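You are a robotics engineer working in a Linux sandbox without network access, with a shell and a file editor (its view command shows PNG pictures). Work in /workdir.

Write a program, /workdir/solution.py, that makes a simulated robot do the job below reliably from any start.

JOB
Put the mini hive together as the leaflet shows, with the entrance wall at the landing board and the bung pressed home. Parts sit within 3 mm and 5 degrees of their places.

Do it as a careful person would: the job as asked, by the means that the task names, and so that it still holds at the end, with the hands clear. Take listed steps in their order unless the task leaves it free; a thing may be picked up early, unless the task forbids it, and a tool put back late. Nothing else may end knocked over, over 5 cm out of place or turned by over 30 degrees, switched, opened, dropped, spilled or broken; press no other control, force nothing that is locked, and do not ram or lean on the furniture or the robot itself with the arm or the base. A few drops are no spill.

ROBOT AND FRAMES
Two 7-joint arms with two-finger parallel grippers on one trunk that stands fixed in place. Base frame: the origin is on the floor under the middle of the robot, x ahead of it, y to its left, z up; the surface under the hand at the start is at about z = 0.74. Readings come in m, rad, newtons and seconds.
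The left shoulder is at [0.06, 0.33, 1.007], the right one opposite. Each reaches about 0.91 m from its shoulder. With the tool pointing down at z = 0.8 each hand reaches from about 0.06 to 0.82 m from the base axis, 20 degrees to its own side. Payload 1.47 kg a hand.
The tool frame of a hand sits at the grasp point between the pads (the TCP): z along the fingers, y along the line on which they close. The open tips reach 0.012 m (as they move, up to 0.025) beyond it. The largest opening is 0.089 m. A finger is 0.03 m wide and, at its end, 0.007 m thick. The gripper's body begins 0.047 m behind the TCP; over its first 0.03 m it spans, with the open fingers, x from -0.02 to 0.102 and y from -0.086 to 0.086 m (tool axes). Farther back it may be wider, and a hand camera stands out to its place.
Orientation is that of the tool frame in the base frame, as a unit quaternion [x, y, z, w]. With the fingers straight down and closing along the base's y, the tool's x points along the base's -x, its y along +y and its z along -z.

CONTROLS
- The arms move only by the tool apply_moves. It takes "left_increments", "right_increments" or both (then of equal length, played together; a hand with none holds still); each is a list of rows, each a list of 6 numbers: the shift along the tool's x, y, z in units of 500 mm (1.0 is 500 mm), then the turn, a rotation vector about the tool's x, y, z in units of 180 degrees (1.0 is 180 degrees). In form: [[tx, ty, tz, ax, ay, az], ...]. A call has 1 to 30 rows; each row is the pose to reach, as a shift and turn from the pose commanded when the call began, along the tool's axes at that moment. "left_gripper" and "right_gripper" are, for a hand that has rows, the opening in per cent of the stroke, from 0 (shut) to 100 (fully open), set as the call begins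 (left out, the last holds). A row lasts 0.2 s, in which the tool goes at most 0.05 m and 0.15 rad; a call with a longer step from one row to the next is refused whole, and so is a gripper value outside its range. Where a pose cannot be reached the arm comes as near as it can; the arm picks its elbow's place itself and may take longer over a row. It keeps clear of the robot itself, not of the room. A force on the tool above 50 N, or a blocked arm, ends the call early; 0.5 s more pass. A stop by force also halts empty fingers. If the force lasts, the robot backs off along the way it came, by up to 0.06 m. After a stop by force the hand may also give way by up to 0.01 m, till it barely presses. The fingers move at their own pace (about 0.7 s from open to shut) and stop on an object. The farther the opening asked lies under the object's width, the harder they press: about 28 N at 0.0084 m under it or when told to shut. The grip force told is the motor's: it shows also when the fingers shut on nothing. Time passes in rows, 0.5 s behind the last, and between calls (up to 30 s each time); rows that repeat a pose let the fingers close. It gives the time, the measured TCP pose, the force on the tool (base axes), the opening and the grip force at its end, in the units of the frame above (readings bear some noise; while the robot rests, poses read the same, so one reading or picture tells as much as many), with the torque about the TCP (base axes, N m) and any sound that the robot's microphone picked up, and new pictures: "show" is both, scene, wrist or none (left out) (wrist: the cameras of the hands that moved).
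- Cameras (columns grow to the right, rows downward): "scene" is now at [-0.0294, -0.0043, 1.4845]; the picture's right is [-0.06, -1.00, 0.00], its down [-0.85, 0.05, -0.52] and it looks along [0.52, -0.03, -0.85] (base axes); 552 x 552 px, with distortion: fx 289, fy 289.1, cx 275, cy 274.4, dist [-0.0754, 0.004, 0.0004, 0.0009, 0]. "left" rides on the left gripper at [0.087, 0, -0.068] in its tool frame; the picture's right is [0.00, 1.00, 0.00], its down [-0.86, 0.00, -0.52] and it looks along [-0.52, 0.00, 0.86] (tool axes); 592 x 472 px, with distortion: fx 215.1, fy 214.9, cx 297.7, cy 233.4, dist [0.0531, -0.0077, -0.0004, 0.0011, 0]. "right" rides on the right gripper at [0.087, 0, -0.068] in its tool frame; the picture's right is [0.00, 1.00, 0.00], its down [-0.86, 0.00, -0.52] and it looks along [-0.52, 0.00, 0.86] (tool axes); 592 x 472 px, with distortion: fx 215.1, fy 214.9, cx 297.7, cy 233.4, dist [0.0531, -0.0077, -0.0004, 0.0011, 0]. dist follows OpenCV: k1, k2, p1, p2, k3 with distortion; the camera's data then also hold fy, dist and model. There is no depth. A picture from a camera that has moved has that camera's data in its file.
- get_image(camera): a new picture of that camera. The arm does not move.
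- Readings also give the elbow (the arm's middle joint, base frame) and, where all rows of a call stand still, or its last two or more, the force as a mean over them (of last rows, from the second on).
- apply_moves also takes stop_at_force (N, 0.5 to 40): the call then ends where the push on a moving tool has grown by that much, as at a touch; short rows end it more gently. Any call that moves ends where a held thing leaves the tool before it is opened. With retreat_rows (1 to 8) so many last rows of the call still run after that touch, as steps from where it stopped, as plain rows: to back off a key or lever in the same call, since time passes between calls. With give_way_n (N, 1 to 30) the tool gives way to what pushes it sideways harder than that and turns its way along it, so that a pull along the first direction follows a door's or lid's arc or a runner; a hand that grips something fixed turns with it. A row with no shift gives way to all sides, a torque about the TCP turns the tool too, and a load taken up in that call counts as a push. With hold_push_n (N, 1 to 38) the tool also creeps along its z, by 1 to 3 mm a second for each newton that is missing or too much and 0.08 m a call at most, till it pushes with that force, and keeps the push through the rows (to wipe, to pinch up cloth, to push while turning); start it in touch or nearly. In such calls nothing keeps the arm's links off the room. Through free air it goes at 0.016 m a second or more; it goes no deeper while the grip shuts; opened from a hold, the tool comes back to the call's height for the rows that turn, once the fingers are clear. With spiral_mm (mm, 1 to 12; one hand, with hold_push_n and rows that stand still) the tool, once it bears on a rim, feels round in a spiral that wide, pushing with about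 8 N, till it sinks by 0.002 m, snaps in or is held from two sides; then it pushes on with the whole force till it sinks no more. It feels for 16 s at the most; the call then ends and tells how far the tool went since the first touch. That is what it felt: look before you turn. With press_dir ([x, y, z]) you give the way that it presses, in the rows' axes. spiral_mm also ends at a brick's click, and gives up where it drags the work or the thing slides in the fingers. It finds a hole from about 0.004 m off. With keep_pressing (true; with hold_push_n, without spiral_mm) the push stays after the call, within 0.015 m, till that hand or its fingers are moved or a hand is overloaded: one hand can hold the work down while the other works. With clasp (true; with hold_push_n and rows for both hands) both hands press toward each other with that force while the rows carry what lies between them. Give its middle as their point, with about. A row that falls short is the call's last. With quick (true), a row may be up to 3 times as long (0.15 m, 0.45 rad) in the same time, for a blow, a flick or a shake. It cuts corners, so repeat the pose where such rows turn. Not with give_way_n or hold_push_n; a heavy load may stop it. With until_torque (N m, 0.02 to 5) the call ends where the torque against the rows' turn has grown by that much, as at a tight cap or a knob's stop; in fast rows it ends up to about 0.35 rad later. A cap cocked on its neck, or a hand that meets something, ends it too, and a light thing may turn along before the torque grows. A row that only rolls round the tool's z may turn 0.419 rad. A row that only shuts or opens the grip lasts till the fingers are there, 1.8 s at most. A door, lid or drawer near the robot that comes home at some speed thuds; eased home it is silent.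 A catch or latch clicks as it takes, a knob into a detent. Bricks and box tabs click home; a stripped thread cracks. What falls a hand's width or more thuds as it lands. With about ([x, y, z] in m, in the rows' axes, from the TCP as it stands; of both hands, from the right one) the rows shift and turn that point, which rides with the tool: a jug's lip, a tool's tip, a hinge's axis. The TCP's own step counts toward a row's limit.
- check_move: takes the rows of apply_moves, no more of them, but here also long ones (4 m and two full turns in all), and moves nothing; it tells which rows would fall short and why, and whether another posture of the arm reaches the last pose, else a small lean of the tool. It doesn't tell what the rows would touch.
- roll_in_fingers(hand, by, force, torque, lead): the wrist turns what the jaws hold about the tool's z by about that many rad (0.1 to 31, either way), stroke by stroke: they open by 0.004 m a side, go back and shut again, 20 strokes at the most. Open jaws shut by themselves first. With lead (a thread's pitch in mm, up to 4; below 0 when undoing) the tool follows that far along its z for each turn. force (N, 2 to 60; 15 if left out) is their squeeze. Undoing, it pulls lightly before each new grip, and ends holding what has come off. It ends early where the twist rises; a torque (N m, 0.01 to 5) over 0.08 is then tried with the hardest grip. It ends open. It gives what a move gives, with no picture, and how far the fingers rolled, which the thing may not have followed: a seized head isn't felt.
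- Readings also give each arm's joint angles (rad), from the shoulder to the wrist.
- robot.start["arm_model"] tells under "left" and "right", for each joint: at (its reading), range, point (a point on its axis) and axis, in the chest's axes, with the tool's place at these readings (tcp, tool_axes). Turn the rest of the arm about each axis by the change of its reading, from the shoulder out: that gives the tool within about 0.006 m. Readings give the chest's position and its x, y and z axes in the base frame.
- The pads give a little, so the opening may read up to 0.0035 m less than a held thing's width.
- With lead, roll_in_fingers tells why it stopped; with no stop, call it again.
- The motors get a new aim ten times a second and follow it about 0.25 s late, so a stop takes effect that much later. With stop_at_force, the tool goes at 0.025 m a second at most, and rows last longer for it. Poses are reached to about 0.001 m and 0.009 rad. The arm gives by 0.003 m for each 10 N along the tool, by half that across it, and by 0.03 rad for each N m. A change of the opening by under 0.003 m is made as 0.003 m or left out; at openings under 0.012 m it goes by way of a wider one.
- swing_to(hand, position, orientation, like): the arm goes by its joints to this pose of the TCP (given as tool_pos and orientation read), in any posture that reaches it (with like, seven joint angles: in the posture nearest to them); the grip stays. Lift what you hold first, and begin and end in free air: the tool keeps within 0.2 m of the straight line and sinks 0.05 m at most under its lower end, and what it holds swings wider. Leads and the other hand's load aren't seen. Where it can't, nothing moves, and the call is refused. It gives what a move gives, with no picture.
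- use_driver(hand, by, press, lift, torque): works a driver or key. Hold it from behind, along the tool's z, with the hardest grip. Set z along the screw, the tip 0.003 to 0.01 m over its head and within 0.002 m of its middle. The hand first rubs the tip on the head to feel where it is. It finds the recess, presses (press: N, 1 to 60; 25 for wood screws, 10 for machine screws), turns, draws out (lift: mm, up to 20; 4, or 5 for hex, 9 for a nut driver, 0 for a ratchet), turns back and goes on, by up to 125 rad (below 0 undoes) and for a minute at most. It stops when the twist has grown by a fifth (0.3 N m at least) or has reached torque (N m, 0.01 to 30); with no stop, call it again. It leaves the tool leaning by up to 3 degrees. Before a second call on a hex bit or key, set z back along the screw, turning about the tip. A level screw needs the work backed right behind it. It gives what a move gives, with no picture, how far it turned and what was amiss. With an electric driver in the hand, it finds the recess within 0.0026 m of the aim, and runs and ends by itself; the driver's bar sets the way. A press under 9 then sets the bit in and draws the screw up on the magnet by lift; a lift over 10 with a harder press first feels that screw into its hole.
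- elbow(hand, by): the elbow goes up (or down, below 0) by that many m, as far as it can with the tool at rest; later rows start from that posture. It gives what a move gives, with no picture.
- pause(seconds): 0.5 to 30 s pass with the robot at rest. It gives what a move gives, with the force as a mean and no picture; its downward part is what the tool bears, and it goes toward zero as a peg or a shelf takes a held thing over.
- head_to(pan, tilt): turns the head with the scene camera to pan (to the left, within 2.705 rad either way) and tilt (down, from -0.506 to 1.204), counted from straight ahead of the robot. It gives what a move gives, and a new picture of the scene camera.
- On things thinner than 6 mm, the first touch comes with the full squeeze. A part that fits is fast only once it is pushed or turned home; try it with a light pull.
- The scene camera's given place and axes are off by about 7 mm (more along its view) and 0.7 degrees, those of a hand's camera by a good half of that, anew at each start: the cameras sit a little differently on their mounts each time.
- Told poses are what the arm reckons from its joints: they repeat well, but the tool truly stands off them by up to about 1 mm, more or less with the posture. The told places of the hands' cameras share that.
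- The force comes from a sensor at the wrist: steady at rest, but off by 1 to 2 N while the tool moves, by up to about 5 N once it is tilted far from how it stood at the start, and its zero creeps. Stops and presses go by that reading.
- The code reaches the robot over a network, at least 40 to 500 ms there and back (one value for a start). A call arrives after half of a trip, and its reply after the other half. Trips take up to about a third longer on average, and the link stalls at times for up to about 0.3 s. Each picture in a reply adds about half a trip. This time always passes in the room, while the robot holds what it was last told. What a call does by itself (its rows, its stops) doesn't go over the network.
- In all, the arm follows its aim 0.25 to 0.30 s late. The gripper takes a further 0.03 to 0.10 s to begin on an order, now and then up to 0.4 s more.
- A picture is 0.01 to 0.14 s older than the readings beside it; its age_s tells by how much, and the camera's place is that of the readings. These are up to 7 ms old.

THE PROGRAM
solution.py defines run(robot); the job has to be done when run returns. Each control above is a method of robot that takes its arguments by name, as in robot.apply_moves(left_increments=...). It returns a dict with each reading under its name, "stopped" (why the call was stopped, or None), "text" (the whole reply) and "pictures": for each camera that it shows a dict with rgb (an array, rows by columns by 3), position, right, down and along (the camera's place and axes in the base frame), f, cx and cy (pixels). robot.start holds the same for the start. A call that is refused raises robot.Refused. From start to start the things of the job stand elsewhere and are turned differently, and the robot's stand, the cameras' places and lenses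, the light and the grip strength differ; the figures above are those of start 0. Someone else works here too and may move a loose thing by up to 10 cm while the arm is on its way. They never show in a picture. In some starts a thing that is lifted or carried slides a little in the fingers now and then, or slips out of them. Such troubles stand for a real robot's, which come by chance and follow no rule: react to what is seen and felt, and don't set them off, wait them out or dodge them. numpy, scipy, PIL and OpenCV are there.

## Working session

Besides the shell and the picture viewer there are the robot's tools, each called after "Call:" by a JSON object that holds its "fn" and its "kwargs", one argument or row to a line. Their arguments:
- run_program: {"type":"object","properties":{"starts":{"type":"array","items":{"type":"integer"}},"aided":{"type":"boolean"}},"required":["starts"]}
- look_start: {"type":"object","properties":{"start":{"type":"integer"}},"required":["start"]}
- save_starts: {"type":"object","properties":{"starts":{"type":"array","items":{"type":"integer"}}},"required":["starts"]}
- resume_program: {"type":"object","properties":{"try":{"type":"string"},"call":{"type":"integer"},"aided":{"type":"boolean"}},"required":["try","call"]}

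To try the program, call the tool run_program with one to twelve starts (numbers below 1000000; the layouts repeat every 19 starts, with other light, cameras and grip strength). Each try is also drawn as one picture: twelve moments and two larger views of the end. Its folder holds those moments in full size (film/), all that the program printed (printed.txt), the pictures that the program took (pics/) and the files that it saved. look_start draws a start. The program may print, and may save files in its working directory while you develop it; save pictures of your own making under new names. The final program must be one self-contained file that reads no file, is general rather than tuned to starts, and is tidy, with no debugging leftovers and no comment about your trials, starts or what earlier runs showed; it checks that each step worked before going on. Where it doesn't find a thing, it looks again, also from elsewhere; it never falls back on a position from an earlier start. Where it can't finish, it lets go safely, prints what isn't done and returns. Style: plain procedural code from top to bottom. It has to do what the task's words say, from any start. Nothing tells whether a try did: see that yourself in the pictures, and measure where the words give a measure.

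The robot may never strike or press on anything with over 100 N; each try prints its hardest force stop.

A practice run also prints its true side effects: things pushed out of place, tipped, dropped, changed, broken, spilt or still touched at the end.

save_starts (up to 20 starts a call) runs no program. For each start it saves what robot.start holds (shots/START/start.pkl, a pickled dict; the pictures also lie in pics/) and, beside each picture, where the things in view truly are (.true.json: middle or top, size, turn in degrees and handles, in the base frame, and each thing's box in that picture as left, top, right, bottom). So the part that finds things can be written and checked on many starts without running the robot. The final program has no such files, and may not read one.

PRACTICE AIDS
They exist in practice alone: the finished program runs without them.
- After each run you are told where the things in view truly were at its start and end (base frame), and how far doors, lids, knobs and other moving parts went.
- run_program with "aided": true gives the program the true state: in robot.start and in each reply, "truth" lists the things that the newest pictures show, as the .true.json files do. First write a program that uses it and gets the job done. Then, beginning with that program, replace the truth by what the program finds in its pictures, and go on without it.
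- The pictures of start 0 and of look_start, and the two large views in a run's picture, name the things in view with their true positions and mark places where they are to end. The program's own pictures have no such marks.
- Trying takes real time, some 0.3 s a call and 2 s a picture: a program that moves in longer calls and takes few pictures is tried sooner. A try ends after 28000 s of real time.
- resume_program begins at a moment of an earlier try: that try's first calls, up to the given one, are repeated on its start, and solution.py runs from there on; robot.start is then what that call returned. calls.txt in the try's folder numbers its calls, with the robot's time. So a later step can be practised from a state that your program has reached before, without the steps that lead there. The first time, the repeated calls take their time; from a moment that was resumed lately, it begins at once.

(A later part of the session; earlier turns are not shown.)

```bash
cd /workdir; ls; ls src dev runs; cat src/a_geometry.py src/b_kit.py
```

```text
dev
pics
runs
shots
solution.py
src
start0
dev:
T.py
ba.py
base.py
cal0L.npy
cal0R.npy
cal2R.npy
cam.py
dims.py
ex1.py
ex2.py
ex3.py
ex4.py
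kin.py
plantest.py
rect.py
sheet.py

runs:
002_start1
003_start0
004_start0
005_start0
005_start2
006_start0

src:
a_geometry.py
b_kit.py
c_vision.py
e_plan.py
"""Put the mini hive together in the leaflet's order.

Every part is known as a set of convex solids. The program finds the parts by fitting the edges of
these models to its pictures, plans each grasp for reach and clearance, lines the held part up with
the hive by sight, sets it in by feel and looks again before it goes on.

Shapes are written in mm, everything else is in m, rad and N. Poses are 4 x 4 matrices.
"""
import itertools

import cv2
import numpy as np
from scipy.spatial import ConvexHull
from scipy.spatial.transform import Rotation

MM = 0.001
DEG = np.pi / 180
X, Y, Z = np.eye(3)


# ---------------------------------------------------------------- poses

def shift(x=0.0, y=0.0, z=0.0):
    pose = np.eye(4)
    pose[:3, 3] = x, y, z
    return pose


def turn(rotvec):
    pose = np.eye(4)
    pose[:3, :3] = Rotation.from_rotvec(rotvec).as_matrix()
    return pose


def twist_pose(twist):
    return shift(*twist[:3]) @ turn(twist[3:])


def twist_between(a, b):
    """The shift and turn from pose a to pose b, in a's axes."""
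    step = np.linalg.inv(a) @ b
    return np.r_[step[:3, 3], Rotation.from_matrix(step[:3, :3]).as_rotvec()]


def placed(pose, points):
    return points @ pose[:3, :3].T + pose[:3, 3]


def raised(pose, height):
    return shift(z=height) @ pose


def unit(v):
    return v / np.maximum(np.linalg.norm(v, axis=-1, keepdims=True), 1e-12)


def spread(x, y, z, about_x, about_y, about_z):
    """How far a pose may be off along and about its own axes, given in mm and degrees."""
    return np.array([x * MM, y * MM, z * MM, about_x * DEG, about_y * DEG, about_z * DEG])


# ---------------------------------------------------------------- solids and shapes

def solid(corners, colour=None):
    """A convex solid. One without a colour hides and blocks things, but is not looked for."""
    corners = np.array(corners, float) * MM
    planes = np.unique(ConvexHull(corners).equations.round(7) + 0.0, axis=0)
    return {"corners": corners, "planes": planes, "colour": colour}


def box(xs, ys, zs, colour=None):
    return solid(list(itertools.product(xs, ys, zs)), colour)


def both(half):
    return -half, half


def drum(rings, colour=None):
    """A body of revolution from (radius, height) pairs."""
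    angles = np.arange(24) * 15 * DEG
    return solid([(r * np.cos(a), r * np.sin(a), z) for r, z in rings for a in angles], colour)


def gap_to(solids, points):
    """Roughly the distance of each point from the solids; below 0 inside."""
    return np.min([(points @ s["planes"][:, :3].T + s["planes"][:, 3]).max(-1) for s in solids], axis=0)


def edges_of(body, spacing):
    """Rows of point, direction and the two face normals along a solid's edges."""
    planes, corners = body["planes"], body["corners"]
    on_plane = abs(corners @ planes[:, :3].T + planes[:, 3]) < 1e-6
    rows = []
    for i, j in itertools.combinations(range(len(planes)), 2):
        ends = corners[on_plane[:, i] & on_plane[:, j]]
        if len(ends) == 2:
            count = int(np.ceil(np.linalg.norm(ends[1] - ends[0]) / spacing))
            for part in (np.arange(count) + 0.5) / count:
                rows.append([ends[0] + part * (ends[1] - ends[0]), unit(ends[1] - ends[0]), planes[i, :3], planes[j, :3]])
    return np.array(rows)


def shape(solids, marks=()):
    """Solids with the edges that a picture can show: outer ones, and the rims of marks and holes."""
    edges = [edges_of(s, 2.5 * MM) for s in solids if s["colour"]]
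    edges = np.concatenate(edges) if edges else np.zeros((0, 4, 3))
    point, first, second = edges[:, 0], edges[:, 2], edges[:, 3]
    into_first = unit(first * (first * second).sum(1, keepdims=True) - second)
    into_second = unit(second * (first * second).sum(1, keepdims=True) - first)
    keep = np.ones(len(edges), bool)
    if len(edges):
        for probe in (first + into_first, second + into_second):
            keep &= gap_to(solids, point + 0.15 * MM * probe) > 0
    rows = [edges[keep]]
    for outline, normal in marks:
        outline = np.array(outline, float) * MM
        for a, b in zip(outline, np.roll(outline, -1, axis=0)):
            count = int(np.ceil(np.linalg.norm(b - a) / (2.5 * MM)))
            rows.append([[a + (k + 0.5) / count * (b - a), unit(b - a), normal, normal] for k in range(count)])
    corners = np.concatenate([s["corners"] for s in solids])
    return {"solids": solids, "edges": np.concatenate(rows), "low": corners.min(0), "high": corners.max(0)}


# ---------------------------------------------------------------- the kit
# Each part stands on z = 0 of its own frame, turned as it sits in the hive: x points from the
# landing board to the back wall.

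WHITE, GREY, YELLOW = (190, 185, 170), (105, 112, 112), (170, 125, 10)
GREEN, WOOD, CORK = (25, 105, 35), (175, 135, 65), (170, 120, 60)


def floor_shape():
    solids = [box(both(73.8), both(103.8), (0, 22), WHITE), box((-112, -73.8), both(53.2), (12, 22), WHITE)]
    for sx, sy in itertools.product((-1, 1), repeat=2):
        for xs, ys in (((67.6, 73.8), (80.2, 103.8)), ((50.2, 67.6), (97.6, 103.8)),
                       ((56.4, 67.6), (86.4, 97.6)), ((50.2, 56.4), (80.2, 86.4))):
            solids.append(box(sx * np.array(xs), sy * np.array(ys), (22, 127), WHITE))
    for sy in (-1, 1):
        for xs, ys in (((-84.6, -81.6), (28.6, 39.6)), ((-76.6, -73.6), (28.6, 39.6)), ((-81.6, -76.6), (35.8, 39.6))):
            solids.append(box(xs, sy * np.array(ys), (22, 40), GREY))
    return shape(solids)


def long_wall_shape(inward):
    solids = [box(both(5), both(85.6), (0, 105), YELLOW), box((5 * inward, 13 * inward), both(78.5), (79, 90), WOOD)]
    for low, high in ((8.8, 23.2), (40.8, 55.2), (72.8, 78.5)):
        for sy in (-1, 1):
            base = itertools.product((5 * inward, 13 * inward), (sy * low, sy * high), (90, 94))
            top = itertools.product((7.5 * inward, 10.5 * inward), (sy * (low + 2.5), sy * (high - 2.5)), (98,))
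            solids.append(solid([*base, *top]))
    badge = [(-5, 24 * np.cos(a), 62 + 24 * np.sin(a)) for a in np.arange(6) * 60 * DEG]
    return shape(solids, [(badge, -X)] if inward > 0 else [])


def frame_shape():
    solids = [box(both(55.8), both(8), (82, 94), WOOD), box(both(38), both(2), (6, 82)), box(both(38), both(8), (0, 6))]
    return shape(solids + [box((38 * sx, 44 * sx), both(10), (0, 82), WOOD) for sx in (-1, 1)])


def feeder_shape():
    slots = [([(8 * sx, -4, 94), (36 * sx, -4, 94), (36 * sx, 4, 94), (8 * sx, 4, 94)], Z) for sx in (-1, 1)]
    return shape([box(both(55.8), both(8), (82, 94), GREEN), box(both(44), both(11), (0, 82), GREEN)], slots)


def crown_shape():
    battens = [box(both(66), (43 * sy, 57 * sy), (8, 22), WOOD) for sy in (-1, 1)]
    hole = [(13.2 * np.cos(a), 13.2 * np.sin(a), 8) for a in np.arange(24) * 15 * DEG]
    return shape([box(both(72), both(102), (0, 8), WOOD)] + battens, [(hole, Z)])


def roof_shape():
    slopes = [(x, y, z) for x, z in ((-85, 38), (-85, 40), (0, 68), (85, 40), (85, 38)) for y in both(118)]
    return shape([box(both(80.5), both(112.5), (0, 38), WHITE), solid(slopes, GREY), box(both(8), both(118), (64, 82), WHITE)])


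SHAPES = {
    "board": shape([box(both(180), both(440), (-10, 0), GREY)]),
    "hive floor": floor_shape(),
    "entrance wall": long_wall_shape(1),
    "plain long wall": long_wall_shape(-1),
    "short wall": shape([box(both(55.6), both(5), (0, 105), YELLOW)]),
    "entrance gate": shape([box(both(2), both(35), (0, 40), GREEN)]),
    "wax frame": frame_shape(),
    "frame feeder": feeder_shape(),
    "crown board": crown_shape(),
    "cork bung": shape([drum(((18, 6), (18, 17.5), (16.5, 19)), CORK), drum(((12, 0), (13, 6)), CORK)]),
    "hive roof": roof_shape(),
}

# name: kind, its holder on the work board (None for loose things), its place on the hive floor
PARTS = {
    "entrance wall": ("entrance wall", (50, 235), (-62, 0, 22)),
    "plain long wall": ("plain long wall", (130, 235), (62, 0, 22)),
    "first short wall": ("short wall", (90, 361), (0, -92, 22)),
    "second short wall": ("short wall", (90, 413), (0, 92, 22)),
    "entrance gate": ("entrance gate", (-125, 40), (-79.1, 0, 22)),
    "first wax frame": ("wax frame", (-95, 405), (0, 64, 30)),
    "second wax frame": ("wax frame", (-95, 349), (0, 32, 30)),
    "third wax frame": ("wax frame", (-95, 293), (0, 0, 30)),
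    "fourth wax frame": ("wax frame", (-95, 237), (0, -32, 30)),
    "frame feeder": ("frame feeder", (-95, 181), (0, -64, 30)),
    "crown board": ("crown board", None, (0, 0, 127)),
    "cork bung": ("cork bung", None, (0, 0, 129)),
    "hive roof": ("hive roof", None, (0, 0, 114)),
}
JIG = shift(0.07, 0, 0)


# ---------------------------------------------------------------- the gripper, in the tool frame

def tip_reach(opening):
    """How far the fingertips stand beyond the TCP; they swing on links of 55 mm."""
    return np.sqrt(0.055 ** 2 - (opening / 2 - 0.0089) ** 2) - 0.030


def gripper_solids(opening):
    half, tip = opening / 2 / MM, tip_reach(opening) / MM
    shell = [(x, y, z) for xs, z in (((-23, 35), -46), ((-38, 40), -160)) for x in xs for y in both(53)]
    solids = [solid(shell), box((-59, -30), both(19), (-123, -82))]
    for s in (-1, 1):
        link = [(x, s * (half + y), tip - z) for x in both(16) for y, z in ((0, 40), (19, 42), (19, 75), (0, 75))]
        elbow = [(x, s * (half + y), tip - z) for x in both(8) for y, z in ((15, 42), (53, 66), (45, 85), (10, 70))]
        solids += [box(both(16), (s * half, s * (half + 7)), (tip - 40, tip)),
                   box(both(9), (s * half, s * (half + 13.5)), (tip - 45, tip - 10)), solid(link), solid(elbow)]
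    return solids


CAMERA_BODY = [box((72, 112), both(16), (-100, -60)), box((35, 90), both(8), (-125, -85))]
```

```bash
cd /workdir; cat src/c_vision.py
```

```text
# ---------------------------------------------------------------- seeing

def new_view(picture, camera, blockers=()):
    """A picture without distortion, with its camera's told pose and the solids that ride before it."""
    height, width = picture["rgb"].shape[:2]
    lens = np.array([[picture["f"], 0, picture["cx"]], [0, picture.get("fy", picture["f"]), picture["cy"]], [0, 0, 1]])
    bend = np.array(picture.get("dist", np.zeros(5)), float)
    cols, rows = cv2.initUndistortRectifyMap(lens, bend, None, lens, (width, height), cv2.CV_32FC1)
    image = cv2.remap(picture["rgb"].astype(np.float32), cols, rows, cv2.INTER_CUBIC, borderMode=cv2.BORDER_REPLICATE)
    told = shift(*picture["position"])
    told[:3, :3] = Rotation.from_matrix(np.array([picture["right"], picture["down"], picture["along"]]).T).as_matrix()
    return {"image": image.clip(0, 255), "inside": (cols > 2) & (cols < width - 3) & (rows > 2) & (rows < height - 3),
            "lens": lens, "told": told, "camera": camera, "own": np.eye(4), "blockers": list(blockers)}


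def eye_of(world, view):
    return view["told"] @ world["mount"][view["camera"]] @ view["own"]


def project(view, eye, points):
    ahead = (points - eye[:3, 3]) @ eye[:3, :3]
    depth = np.where(ahead[..., 2:] > 0.01, ahead[..., 2:], 1e-6)
    return ahead[..., :2] / depth * view["lens"].diagonal()[:2] + view["lens"][:2, 2]


def in_picture(view, pixels):
    height, width = view["inside"].shape
    cols = np.rint(pixels[..., 0].clip(0, width - 1)).astype(int)
    rows = np.rint(pixels[..., 1].clip(0, height - 1)).astype(int)
    return view["inside"][rows, cols] & (cols > 0) & (cols < width - 1) & (rows > 0) & (rows < height - 1)


def hidden(origin, points, bodies):
    """Which points lie behind one of the bodies, each given as (solids, pose)."""
    out = np.zeros(len(points), bool)
    for solids, pose in bodies:
        back = np.linalg.inv(pose)
        start, ends = placed(back, origin), placed(back, points)
        for body in solids:
            before = body["planes"][:, :3] @ start + body["planes"][:, 3]
            change = body["planes"][:, :3] @ (ends - start).T
            change[abs(change) < 1e-12] = 1e-12
            crossing = -before[:, None] / change
            enter = np.where(change < 0, crossing, 0).max(0)
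            leave = np.where(change > 0, crossing, 1).min(0)
            out |= enter < leave
    return out


def bodies_of(world, leave_out=()):
    return [(t["shape"]["solids"], t["pose"]) for name, t in world["things"].items() if name not in leave_out]


def seen_edges(world, view, name):
    """The points of a thing's edges that this view shows, in its own frame, and the edges' directions."""
    thing, eye = world["things"][name], eye_of(world, view)
    pose, edges = thing["pose"], thing["shape"]["edges"]
    sight = unit(placed(np.linalg.inv(pose), eye[:3, 3]) - edges[:, 0])
    first, second = (edges[:, 2] * sight).sum(1), (edges[:, 3] * sight).sum(1)
    bend = (edges[:, 2] * edges[:, 3]).sum(1)
    shows = (np.maximum(first, second) > 0) & ((bend < 0.9) | (bend > 0.9999) | (first * second < 0))
    edges = edges[shows & in_picture(view, project(view, eye, placed(pose, edges[:, 0])))]
    outward = unit(edges[:, 2] + edges[:, 3])
    points = placed(pose, edges[:, 0] + 0.4 * MM * outward)
    edges = edges[~hidden(eye[:3, 3], points, bodies_of(world) + view["blockers"])]
    return edges[:, 0], edges[:, 1]


def edge_pixels(view, eye, pose, points, directions):
    """Where edge points fall in the picture, and the edges' normals there."""
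    pixels = project(view, eye, placed(pose, points))
    along = project(view, eye, placed(pose, points + MM * directions)) - pixels
    length = np.linalg.norm(along, axis=-1)
    along = unit(along)
    return pixels, np.stack([-along[..., 1], along[..., 0]], -1), length


def find_steps(view, pixels, normals, reach):
    """Steps of colour across each edge point: the offsets in pixels and strengths of the four best."""
    offsets = np.arange(-reach - 1.5, reach + 1.6, 0.5)
    along = np.stack([normals[:, 1], -normals[:, 0]], -1)
    profile = 0
    for k in (-2, -1, 0, 1, 2):
        at = (pixels[:, None] + k * along[:, None] + offsets[None, :, None] * normals[:, None]).astype(np.float32)
        profile = profile + cv2.remap(view["image"], at[..., 0], at[..., 1], cv2.INTER_CUBIC) / 5
    slope = np.linalg.norm(profile[:, 4:] + profile[:, 3:-1] - profile[:, 1:-3] - profile[:, :-4], axis=2) / 3
    left, mid, right = slope[:, :-2], slope[:, 1:-1], slope[:, 2:]
    strength = np.where((mid > left) & (mid >= right), mid, 0)
    where = offsets[3:-3] + 0.25 * (left - right) / np.minimum(left - 2 * mid + right, -1e-6)
    best = np.argsort(-strength, axis=1)[:, :4]
    return np.take_along_axis(where, best, 1), np.take_along_axis(strength, best, 1)


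def measure(world, view, name, reach):
    """Match a thing's edges with steps of colour within reach pixels."""
    points, directions = seen_edges(world, view, name)
    pixels, normals, length = edge_pixels(view, eye_of(world, view), world["things"][name]["pose"], points, directions)
    keep = length > 0.25
    if keep.sum() < 5:
        return None
    offsets, strength = find_steps(view, pixels[keep], normals[keep], reach)
    trust = np.clip((strength - 1.5) / 6, 0, 1) * np.sqrt(strength / np.maximum(strength.max(1, keepdims=True), 1e-6))
    return {"view": view, "name": name, "points": points[keep], "normals": normals[keep], "trust": trust,
            "marks": (pixels[keep] * normals[keep]).sum(1, keepdims=True) + offsets,
            "share": np.minimum(length[keep] * 2.5 / 5, 1)}


def misfit(world, match, width):
    """Per edge point: the distance in pixels to the likeliest step, its weight, and its slope in space."""
    view, eye = match["view"], eye_of(world, match["view"])
    points = placed(world["things"][match["name"]]["pose"], match["points"])
    now = (project(view, eye, points) * match["normals"]).sum(1)
    slope = np.stack([((project(view, eye, points + 1e-5 * axis) * match["normals"]).sum(1) - now) / 1e-5 for axis in (X, Y, Z)], 1)
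    off = match["marks"] - now[:, None]
    weight = match["trust"] / (1 + (off / width) ** 2) ** 2
    best = weight.argmax(1)[:, None]
    return np.take_along_axis(off, best, 1)[:, 0], np.take_along_axis(weight, best, 1)[:, 0], points, slope


def twist_slope(pose, points, slope):
    return np.c_[slope @ pose[:3, :3], np.cross(points - pose[:3, 3], slope) @ pose[:3, :3]]


def fit(world, views, doubts, reaches=(5, 3), calibrate=False):
    """Move the things named in doubts, each within its doubt, till their edges lie on the pictures'.

    With calibrate, the cameras' seats on their mounts and each view's own small error are found too.
    Returns, per thing, the share of its visible edges that the pictures bear out, and their amount.
    """
    unknowns = [(world["things"][name], "pose", doubt) for name, doubt in doubts.items()]
    slot = {name: k for k, name in enumerate(doubts)}
    if calibrate:
        for camera in sorted({v["camera"] for v in views}):
            slot[camera] = len(unknowns)
            unknowns.append((world["mount"], camera, spread(5, 5, 6, 0.6, 0.6, 0.6)))
        for view in views:
            slot[id(view)] = len(unknowns)
            unknowns.append((view, "own", spread(0.5, 0.5, 0.5, 0.07, 0.07, 0.07)))
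    first = [holder[key].copy() for holder, key, _ in unknowns]
    firmness = np.concatenate([1 / doubt ** 2 for _, _, doubt in unknowns])
    for reach in reaches:
        matches = [m for m in (measure(world, v, name, reach) for v in views for name in doubts) if m]
        for width in np.geomspace(reach * 0.7, max(reach * 0.25, 0.7), 5):
            normal = np.diag(firmness)
            pull = -firmness * np.concatenate([twist_between(a, holder[key]) for a, (holder, key, _) in zip(first, unknowns)])
            for match in matches:
                off, weight, points, slope = misfit(world, match, width)
                rows, slots = [twist_slope(world["things"][match["name"]]["pose"], points, slope)], [slot[match["name"]]]
                if calibrate:
                    rows += [-twist_slope(eye_of(world, match["view"]), points, slope)] * 2
                    slots += [slot[match["view"]["camera"]], slot[id(match["view"])]]
                rows, index = np.hstack(rows), np.concatenate([6 * k + np.arange(6) for k in slots])
                weighted = rows * (weight * match["share"] / width ** 2)[:, None]
                normal[np.ix_(index, index)] += weighted.T @ rows
                pull[index] += weighted.T @ off
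            for (holder, key, _), step in zip(unknowns, np.linalg.solve(normal, pull).reshape(-1, 6)):
                holder[key] = holder[key] @ twist_pose(step)
    found, total = dict.fromkeys(doubts, 0.0), dict.fromkeys(doubts, 0.0)
    for match in matches:
        found[match["name"]] += misfit(world, match, 1.5)[1] @ match["share"]
        total[match["name"]] += match["share"].sum()
    return {name: (found[name] / max(total[name], 1.0), total[name]) for name in doubts}
```

```bash
cd /workdir; cat src/e_plan.py; cat dev/T.py dev/plantest.py dev/base.py
```

```text
# ---------------------------------------------------------------- planning

HANDS = ("left", "right")
SIDE = {"left": 1, "right": -1}

# Space that the arms keep out of, in the work board's frame: the table, and what is beside and behind it.
ROOM = [box((-220, 600), both(520), (-80, -10)), box((-10, 600), (-560, -490), (-10, 1200)),
        box((540, 600), both(560), (-10, 1200)),
        solid([(x, y, z) for x, z in ((210, -10), (210, 120), (310, 280), (600, 280), (600, -10)) for y in both(520)])]
NECK = [box((-200, 20), both(50), (0, 1560))]


def arm_chain(job, hand, angles):
    """For many postures at once: the tool's pose, and a point and the axis of every joint."""
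    model = job["arms"][hand]
    frame = np.tile(job["chest"], (len(angles), 1, 1))
    points, axes = [], []
    for k, (point, axis) in enumerate(zip(np.array(model["point"]), unit(np.array(model["axis"])))):
        points.append(frame[:, :3, :3] @ point + frame[:, :3, 3])
        axes.append(frame[:, :3, :3] @ axis)
        step = np.tile(np.eye(4), (len(angles), 1, 1))
        step[:, :3, :3] = Rotation.from_rotvec(np.outer(angles[:, k] - model["at"][k], axis)).as_matrix()
        step[:, :3, 3] = point - step[:, :3, :3] @ point
        frame = frame @ step
    tool = shift(*model["tcp"])
    tool[:3, :3] = Rotation.from_matrix(np.array(model["tool_axes"]).T).as_matrix()
    return frame @ tool, np.stack(points, 1), np.stack(axes, 1)


def pose_errors(tools, goals):
    turns = Rotation.from_matrix(goals[:, :3, :3] @ tools[:, :3, :3].transpose(0, 2, 1)).as_rotvec()
    return np.c_[goals[:, :3, 3] - tools[:, :3, 3], turns]


def follow(job, hand, angles, goals, rounds):
    """Bring postures to the goals by the least joint motion, as the arm itself does."""
    for _ in range(rounds):
        tools, points, axes = arm_chain(job, hand, angles)
        slopes = np.concatenate([np.cross(axes, tools[:, None, :3, 3] - points), axes], 2)
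        square = slopes.transpose(0, 2, 1) @ slopes + 2e-5 * np.eye(6)
        step = (slopes @ np.linalg.solve(square, pose_errors(tools, goals)[..., None]))[..., 0]
        angles = angles + step / np.maximum(1, abs(step).max(1, keepdims=True) / 0.3)
    return angles


def postures_for(job, hand, goals):
    """Elbow-up postures for each goal, with the elbow swung to several sides. Also gives each one's goal."""
    swings = (-0.6, -0.2, 0.2, 0.6)
    index = np.repeat(np.arange(len(goals)), len(swings))
    model, swing = job["arms"][hand], np.tile(swings, len(goals))
    toward = goals[index, :3, 3] - 0.25 * goals[index, :3, 2] - placed(job["chest"], np.array(model["point"][0]))
    sense = np.sign(model["axis"][0][2])
    angles = np.zeros((len(index), 7)) + (0, 0.3, 0, 1.7, 0, 1.2, 0)
    angles[:, 0], angles[:, 2] = sense * np.arctan2(toward[:, 1], toward[:, 0]) + 1.5 * swing, -1.5 * swing
    tools, _, axes = arm_chain(job, hand, angles)
    wanted = goals[index, :3, 0]
    angles[:, 6] = np.arctan2((np.cross(tools[:, :3, 0], wanted) * axes[:, 6]).sum(1), (tools[:, :3, 0] * wanted).sum(1))
    angles = follow(job, hand, angles, goals[index], 20)
    angles[:, ::2] = (angles[:, ::2] + np.pi) % (2 * np.pi) - np.pi
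    return angles, index


def room_gap(job, points):
    in_room = gap_to(ROOM, placed(np.linalg.inv(job["world"]["things"]["board"]["pose"]), points))
    return np.minimum(in_room, gap_to(NECK, points))


def strain(job, hand, angles, goals=None):
    """How awkward each posture is: near a joint's end, stretched, with a low elbow or close to the room."""
    tools, points, axes = arm_chain(job, hand, angles)
    ranges = np.array(job["arms"][hand]["range"])
    play = np.minimum(angles - ranges[:, 0], ranges[:, 1] - angles).min(1)
    elbow, wrist = points[:, 3], points[:, 5]
    bend = wrist + axes[:, 4] * ((elbow - wrist) * axes[:, 4]).sum(1, keepdims=True)
    links = np.stack([elbow, wrist, points[:, 6]] + [bend + k * (wrist - bend) for k in (0.1, 0.3, 0.5, 0.75)], 1)
    over_kit = links[..., 2].min(1) - job["world"]["things"]["board"]["pose"][2, 3] - 0.13
    gap = np.minimum(room_gap(job, links).min(1), over_kit) - 0.06
    lens = tools[:, :3, :3] @ (0.09, 0, -0.08) + tools[:, :3, 3]
    hand_gap = room_gap(job, np.stack([lens, tools[:, :3, 3] - 0.1 * tools[:, :3, 2]], 1)).min(1)
    cost = ((0.5 - play).clip(0) / 0.25) ** 2 + ((1.15 - angles[:, 3]).clip(0) / 0.2) ** 2
    cost += ((0.08 - gap).clip(0) / 0.04) ** 2 + ((points[:, 0, 2] + 0.15 - elbow[:, 2]).clip(0) / 0.1) ** 2
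    barred = (play < 0.12) | (angles[:, 3] < 0.62) | (gap < 0.015) | (hand_gap < 0.025)
    if goals is not None:
        barred |= abs(pose_errors(tools, goals)).max(1) > 0.002
    return np.where(barred, np.inf, cost)


def between(a, b, part):
    """The poses that lie this part of the way from poses a to poses b."""
    errors, out = pose_errors(a, b) * part, a.copy()
    out[:, :3, 3] += errors[:, :3]
    out[:, :3, :3] = Rotation.from_rotvec(errors[:, 3:]).as_matrix() @ a[:, :3, :3]
    return out


def rate_routes(job, hand, routes):
    """For routes of tool poses: the cost of the best first posture for each, and that posture."""
    first, index = postures_for(job, hand, routes[:, 0])
    cost = strain(job, hand, first, routes[index, 0])
    live = np.flatnonzero(np.isfinite(cost))
    angles = first[live]
    for leg in range(1, routes.shape[1]):
        if len(live) == 0:
            break
        a, b = routes[index[live], leg - 1], routes[index[live], leg]
        count = int(np.ceil((abs(pose_errors(a, b)) / (0.05, 0.05, 0.05, 0.25, 0.25, 0.25)).max() + 0.01))
        for k in range(1, count + 1):
            goals = between(a, b, k / count)
            angles = follow(job, hand, angles, goals, 3)
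            cost[live] = np.maximum(cost[live], strain(job, hand, angles, goals))
        angles, live = angles[np.isfinite(cost[live])], live[np.isfinite(cost[live])]
    now = np.array(job["reading"][hand + "_joint angles"])
    cost[live] += 0.15 * np.linalg.norm(first[live] - now, axis=1)
    for part in (0.2, 0.35, 0.5, 0.65, 0.8):
        if len(live):
            cost[live] += np.where(np.isfinite(strain(job, hand, now + part * (first[live] - now))), 0, 10)
    best = cost.reshape(len(routes), -1).argmin(1) + np.arange(len(routes)) * (len(cost) // len(routes))
    return cost[best], first[best]


def hand_points(opening):
    solids = gripper_solids(opening) + CAMERA_BODY
    return np.concatenate([edges_of(s, 9 * MM)[:, 0] for s in solids] + [s["corners"] for s in solids])


def hand_gaps(tools, opening, bodies):
    """How far the gripper stays from the bodies at each of these tool poses, up to 20 mm."""
    points = np.einsum("nij,pj->npi", tools[:, :3, :3], hand_points(opening)) + tools[:, None, :3, 3]
    gaps = np.full(points.shape[:2], 0.02)
    for solids, pose in bodies:
        local = placed(np.linalg.inv(pose), points)
        corners = np.concatenate([s["corners"] for s in solids])
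        near = ((local > corners.min(0) - 0.02) & (local < corners.max(0) + 0.02)).all(-1)
        gaps[near] = np.minimum(gaps[near], gap_to(solids, local[near]))
    return gaps.min(1)


def pinch(tip, across, lean, width):
    """The tool's pose with its fingertips at tip (mm), closing along across, leaning about that line."""
    fingers = Rotation.from_rotvec(across * lean).apply(-Z)
    tool = shift(*(np.array(tip) * MM - tip_reach(width) * fingers))
    tool[:3, :3] = np.array([np.cross(across, fingers), across, fingers]).T
    return tool


# kind: middles of the upper edges to take it by, the line on which the fingers close, the width
# there, how deep the fingers may go and how far from the middle they may take it (mm)
HOLDS = {
    "entrance wall": ([(4, 0, 105)], X, 18, (36, 29), (0, 25, 50)),
    "plain long wall": ([(-4, 0, 105)], X, 18, (36, 29), (0, 25, 50)),
    "short wall": ([(0, 0, 105)], Y, 10, (34, 25), (0, 15, 28)),
    "wax frame": ([(0, 0, 94)], Y, 16, (13,), (0, 12, 22)),
    "frame feeder": ([(0, 0, 94)], Y, 16, (11,), (0, 12, 22)),
    "crown board": ([(0, -50, 22), (0, 50, 22)], Y, 14, (12.5,), (0,)),
    "hive roof": ([(0, 0, 82)], X, 16, (15,), (0,)),
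}


def grips_for(kind, pose):
    """Ways to take a part that lies at this pose: (cost, tool pose in the part's frame, width)."""
    grips = []
    if kind == "entrance gate":
        for lean, sense in itertools.product((22, 30, 38, 46, 54), (-1, 1)):
            slope = lean * DEG
            tip = np.array([7.5 - 16 * np.cos(slope), 0, 21 + 13 * np.tan(slope) - 16 * np.sin(slope)])
            grips.append((((lean - 30) / 10) ** 2, pinch(tip, sense * Y, -sense * slope, 0.07), 0.07))
    elif kind == "cork bung":
        up = pose[2, :3]
        tilt = np.arccos(min(up[2], 1.0))
        level = unit(np.cross(Z, up)) if tilt > 12 * DEG else None
        lines = [level, -level] if level is not None else [turn(Z * k * 30 * DEG)[:3, 0] for k in range(12)]
        for across, part, deep in itertools.product(lines, (0, 0.5, 1) if level is not None else (0,), (11, 9)):
            lean = part * tilt * np.sign(across @ level) if level is not None else 0.0
            tip = np.array([0, 0, 19 - deep]) + 4 * np.sin(abs(lean)) * up
            grips.append((3 * lean ** 2 + 0.3 * (11 - deep), pinch(tip, across, lean, 0.036), 0.036))
    else:
        tops, across, width, depths, offsets = HOLDS[kind]
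        leans = (0, 12, -12, 24, -24, 34, -34, 43, -43, 51, -51, 58, -58)
        for top, lean, sense, deep, offset in itertools.product(tops, leans, (-1, 1), depths, offsets):
            back = np.sign(lean) * np.cross(across, Z)
            if lean or not offset:
                tip = np.array(top) + offset * back - (deep - 16 * np.sin(abs(lean) * DEG)) * Z
                cost = (lean / 20) ** 2 + (offset / 18) ** 2 + 0.1 * (depths[0] - deep)
                grips.append((cost, pinch(tip, sense * across, sense * lean * DEG, width * MM), width * MM))
    return grips


def seat_of(world, name):
    """Where a part belongs, and the poses in which it fits there just as well."""
    kind, _, place = PARTS[name]
    seat = world["things"]["hive floor"]["pose"] @ shift(*np.array(place) * MM)
    if kind == "cork bung":
        seat = world["things"]["crown board"]["pose"] @ shift(z=2 * MM)
        return [seat @ turn(Z * k * 30 * DEG) for k in range(12)]
    return [seat] if "wall" in kind and kind != "short wall" else [seat, seat @ turn(Z * np.pi)]


def carry_height(world, name):
    """The height at which a part's foot passes over all that is on its way."""
    over = {"entrance gate": 40, "cork bung": 149, "hive roof": 149}.get(name, 127)
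    return world["things"]["board"]["pose"][2, 3] + (over + 20) * MM


def plan_part(job, name):
    """Choose the hand, the grip and the arm's posture for taking a part and setting it in."""
    world = job["world"]
    lies, height = world["things"][name]["pose"], carry_height(world, name)
    grips = grips_for(PARTS[name][0], lies)
    tools, width = np.array([g[1] for g in grips]), grips[0][2]
    others = bodies_of(world, [name]) + [(ROOM, world["things"]["board"]["pose"])]
    own = world["things"][name]["shape"]["solids"]
    clear = np.minimum(hand_gaps(lies @ tools, min(width + 0.014, 0.086), others), hand_gaps(tools, width + 0.008, [(own, np.eye(4))]) + 0.003)
    options = []
    for seat in seat_of(world, name):
        swivel = np.linalg.norm(twist_between(lies, seat)[3:])
        if swivel > 100 * DEG:
            continue
        gaps = np.minimum(clear, hand_gaps(seat @ tools, width + 0.006, others))
        for (cost, tool, _), gap in zip(grips, gaps):
            if gap > 0.0015:
                lifted, over = raised(lies, height - lies[2, 3]), raised(seat, height - seat[2, 3])
                entry = raised(lies @ tool, max(height + 0.09 - (lies @ tool)[2, 3], 0.08, height - lies[2, 3]))
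                route = [entry, lies @ tool, lifted @ tool, over @ tool, seat @ tool]
                options.append((cost + swivel ** 2 + ((0.008 - gap).clip(0) / 0.004) ** 2, tool, seat, route))
    best = None
    for hand in HANDS if options else ():
        costs, postures = rate_routes(job, hand, np.array([o[3] for o in options]))
        costs += [o[0] for o in options]
        k = costs.argmin()
        if np.isfinite(costs[k]) and (best is None or costs[k] < best["cost"]):
            best = {"cost": costs[k], "hand": hand, "posture": postures[k], "tool": options[k][1], "width": width,
                    "swivel": np.linalg.inv(seat_of(world, name)[0]) @ options[k][2], "entry": options[k][3][0]}
    return best


import glob,json,sys,pickle,time
import numpy as np
exec(''.join(open(f).read() for f in sorted(glob.glob('/workdir/src/*.py'))))
from cam import load
from PIL import Image, ImageDraw
np.set_printoptions(precision=2,suppress=True,linewidth=170)
CAMT=np.eye(4); CAMT[:3,:3]=np.array([[0,1,0],[-0.8557,0,-0.5175],[-0.5175,0,0.8557]]).T; CAMT[:3,3]=0.087,0,-0.068
def V(path,opening=0.0888):
    cam=path.split('_')[-1][:-4]; v=new_view(load(path),cam); v['path']=path
    if cam!='scene': v['blockers']=[(gripper_solids(opening),v['told']@np.linalg.inv(CAMT))]
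    return v
def W0(start):
    t={x['name']:x for x in json.load(open(f'/workdir/shots/{start%19}/pics/000_scene.true.json'))['things']}
    b=shift(*t['mini hive work board']['centre'][:2],0.75)
    th={'board':b,'hive floor':b@JIG}
    w={'things':{k:{'shape':SHAPES[k],'pose':p} for k,p in th.items()},'mount':{c:np.eye(4) for c in ('left','right','scene')},'truth':t}
    for n,(kind,h,_) in PARTS.items():
        p=b@shift(h[0]*MM,h[1]*MM,0) if h else shift(*t[n]['centre'][:2],t[n]['foot_top_z'][0])@turn(Z*(t[n]['yaw']+90)*DEG)
        w['things'][n]={'shape':SHAPES[kind],'pose':p}
    return w
def overlay(w,v,names=None,s=2,crop=None,gamma=0.7,flip=True):
    im=(255*(v['image']/255)**gamma).astype(np.uint8); H,Wd=im.shape[:2]
    I=Image.fromarray(im).resize((Wd*s,H*s),Image.BICUBIC); d=ImageDraw.Draw(I)
    for n in names or w['things']:
        m=measure(w,v,n,3)
        if not m: continue
        off,wt,P,_=misfit(w,m,1.5); uv=(project(v,eye_of(w,v),P)+0.5)*s-0.5
        for (x,y),k in zip(uv,wt): d.rectangle([x-0.5,y-0.5,x+0.5,y+0.5],fill=(0,255,255) if k>0.4 else (255,0,0))
    if crop: I=I.crop([c*s for c in crop])
    return I.rotate(180) if flip and v['camera']!='scene' else I
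def sheet(ims,cols,out='/tmp/a.png'):
    w=max(i.width for i in ims);h=max(i.height for i in ims)
    Wd=Image.new('RGB',(w*min(cols,len(ims)),h*((len(ims)+cols-1)//cols)))
    for i,im in enumerate(ims): Wd.paste(im,((i%cols)*w,(i//cols)*h))
    Wd.save(out)
def tw(a,b): t=twist_between(a,b); return np.r_[t[:3]/MM,t[3:]/DEG]
from T import *
import sys
def mkjob(s):
    st=pickle.load(open(f'/workdir/shots/{s}/start.pkl','rb'))
    return {'arms':st['arm_model'],'chest':shift(*st['chest position']),'reading':st,'world':W0(s)}
if __name__=='__main__':
  for s in map(int,sys.argv[1:]):
    job=mkjob(s); w=job['world']; t=w['truth']['cork bung']
    if t['tilt']>0: w['things']['cork bung']['pose']=shift(*t['centre'])@turn(-Y*t['tilt']*DEG)@shift(z=-0.0095)
    print('start',s,w['things']['board']['pose'][:2,3]); t0=time.time()
    for n in PARTS:
        p=plan_part(job,n)
        if p is None: print('   ',n,'NONE')
        else:
            T=w['things'][n]['pose']@p['tool']
            print('    %-18s %-5s cost %5.1f lean %3.0f z%s x%s tcp%s q%s'%(n,p['hand'],p['cost'],np.degrees(np.arccos(-T[2,2].clip(-1,1))),T[:2,2].round(1),T[:3,0].round(1),(p['tool'][:3,3]*1e3).round(),p['posture'].round(1)))
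            job['reading'][p['hand']+'_joint angles']=p['posture']
        w['things'][n]['pose']=seat_of(w,n)[0]
    print(time.time()-t0)
import numpy as np, cv2, json
from scipy.spatial.transform import Rotation as Rot
DOWN=np.array([[-1.,0,0],[0,1,0],[0,0,-1]])
S={}
def rz(a): return Rot.from_euler('z',a,degrees=True).as_matrix()
def ry(a): return Rot.from_euler('y',a,degrees=True).as_matrix()
def rx(a): return Rot.from_euler('x',a,degrees=True).as_matrix()
def pose(h):
    r=S['r']; return np.array(r[h+'_tool_pos']),Rot.from_quat(r[h+'_orientation']).as_matrix()
def go(h,p,R=None,step=0.045,grip=None,show='none',verbose=False,hold=0,**kw):
    robot=S['robot']
    while True:
        p0,R0=pose(h)
        if R is None: R=R0
        d=R0.T@(np.array(p)-p0); w=Rot.from_matrix(R0.T@R).as_rotvec()
        n=max(1,int(np.ceil(max(np.linalg.norm(d)/step,np.linalg.norm(w)/0.14))))
        m=min(n,30-hold)
        rows=[list(d*k/n/0.5)+list(w*k/n/np.pi) for k in range(1,m+1)]
        rows+=[rows[-1]]*hold
        a={h+'_increments':rows}
        if grip is not None: a[h+'_gripper']=grip
        r=robot.apply_moves(show=show if m==n else 'none',**a,**kw)
        S['r']=r
        if verbose or r['stopped']: print(r['text'])
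        if m==n or r['stopped']: return r
def look(h,cam,R,**kw):
    return go(h,np.array(cam)-R@np.array([0.087,0,-0.068]),R,show='wrist',**kw)
def init(robot):
    S['robot']=robot; S['r']=robot.start
```

View /workdir/start0/pics/000_scene.png

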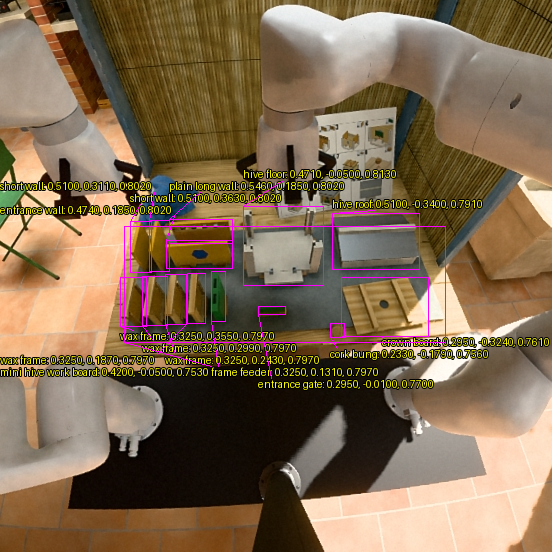

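```bash
cd /workdir; ls runs/003_start0 runs/003_start0/pics runs/004_start0/pics runs/005_start2/pics runs/006_start0/pics | head -150; cat runs/006_start0/calls.txt | head -20; nproc
```

```text
runs/003_start0:
calls.txt
film
film.png
pics
printed.txt
solution.py

runs/003_start0/pics:
000_left.json
000_left.png
000_right.json
000_right.png
000_scene.json
000_scene.png
002_right.json
002_right.png
003_right.json
003_right.png
005_right.json
005_right.png
006_right.json
006_right.png
007_right.json
007_right.png
009_right.json
009_right.png
010_right.json
010_right.png
014_right.json
014_right.png
015_right.json
015_right.png
017_right.json
017_right.png
018_right.json
018_right.png
019_right.json
019_right.png
020_right.json
020_right.png
022_right.json
022_right.png
023_right.json
023_right.png
026_left.json
026_left.png
027_left.json
027_left.png
029_left.json
029_left.png
030_left.json
030_left.png
031_left.json
031_left.png
033_left.json
033_left.png

runs/004_start0/pics:
000_left.json
000_left.png
000_right.json
000_right.png
000_scene.json
000_scene.png
004_left.json
004_left.png
005_left.json
005_left.png
006_left.json
006_left.png
008_left.json
008_left.png
009_left.json
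009_left.png
010_left.json
010_left.png
011_left.json
011_left.png
013_left.json
013_left.png
014_left.json
014_left.png
015_left.json
015_left.png
017_left.json
017_left.png
018_left.json
018_left.png
019_left.json
019_left.png
020_left.json
020_left.png
022_left.json
022_left.png
023_left.json
023_left.png
024_left.json
024_left.png
026_left.json
026_left.png
027_left.json
027_left.png
028_left.json
028_left.png
029_left.json
029_left.png
031_left.json
031_left.png
032_left.json
032_left.png
033_left.json
033_left.png

runs/005_start2/pics:
000_left.json
000_left.png
000_right.json
000_right.png
000_scene.json
000_scene.png
002_right.json
002_right.png
003_right.json
003_right.png
005_right.json
005_right.png
006_right.json
006_right.png
007_right.json
007_right.png
008_right.json
008_right.png
010_right.json
010_right.png
011_right.json
011_right.png
012_right.json
012_right.png
013_right.json
013_right.png
014_right.json
014_right.png
016_right.json
016_right.png
017_right.json
017_right.png
032_right.json
032_right.png
034_right.json
1 4.6 s swing_to
2 10.0 s swing_to
3 11.3 s apply_moves
4 11.4 s get_image
5 13.2 s apply_moves
6 13.4 s get_image
7 15.0 s apply_moves
8 15.1 s get_image
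9 20.1 s swing_to
10 20.3 s get_image
11 26.0 s swing_to
12 27.5 s apply_moves
13 29.1 s apply_moves
14 31.7 s pause
15 32.6 s apply_moves
16 33.5 s apply_moves
17 35.4 s apply_moves
18 37.3 s apply_moves
19 38.2 s apply_moves
20 39.1 s apply_moves
2
```

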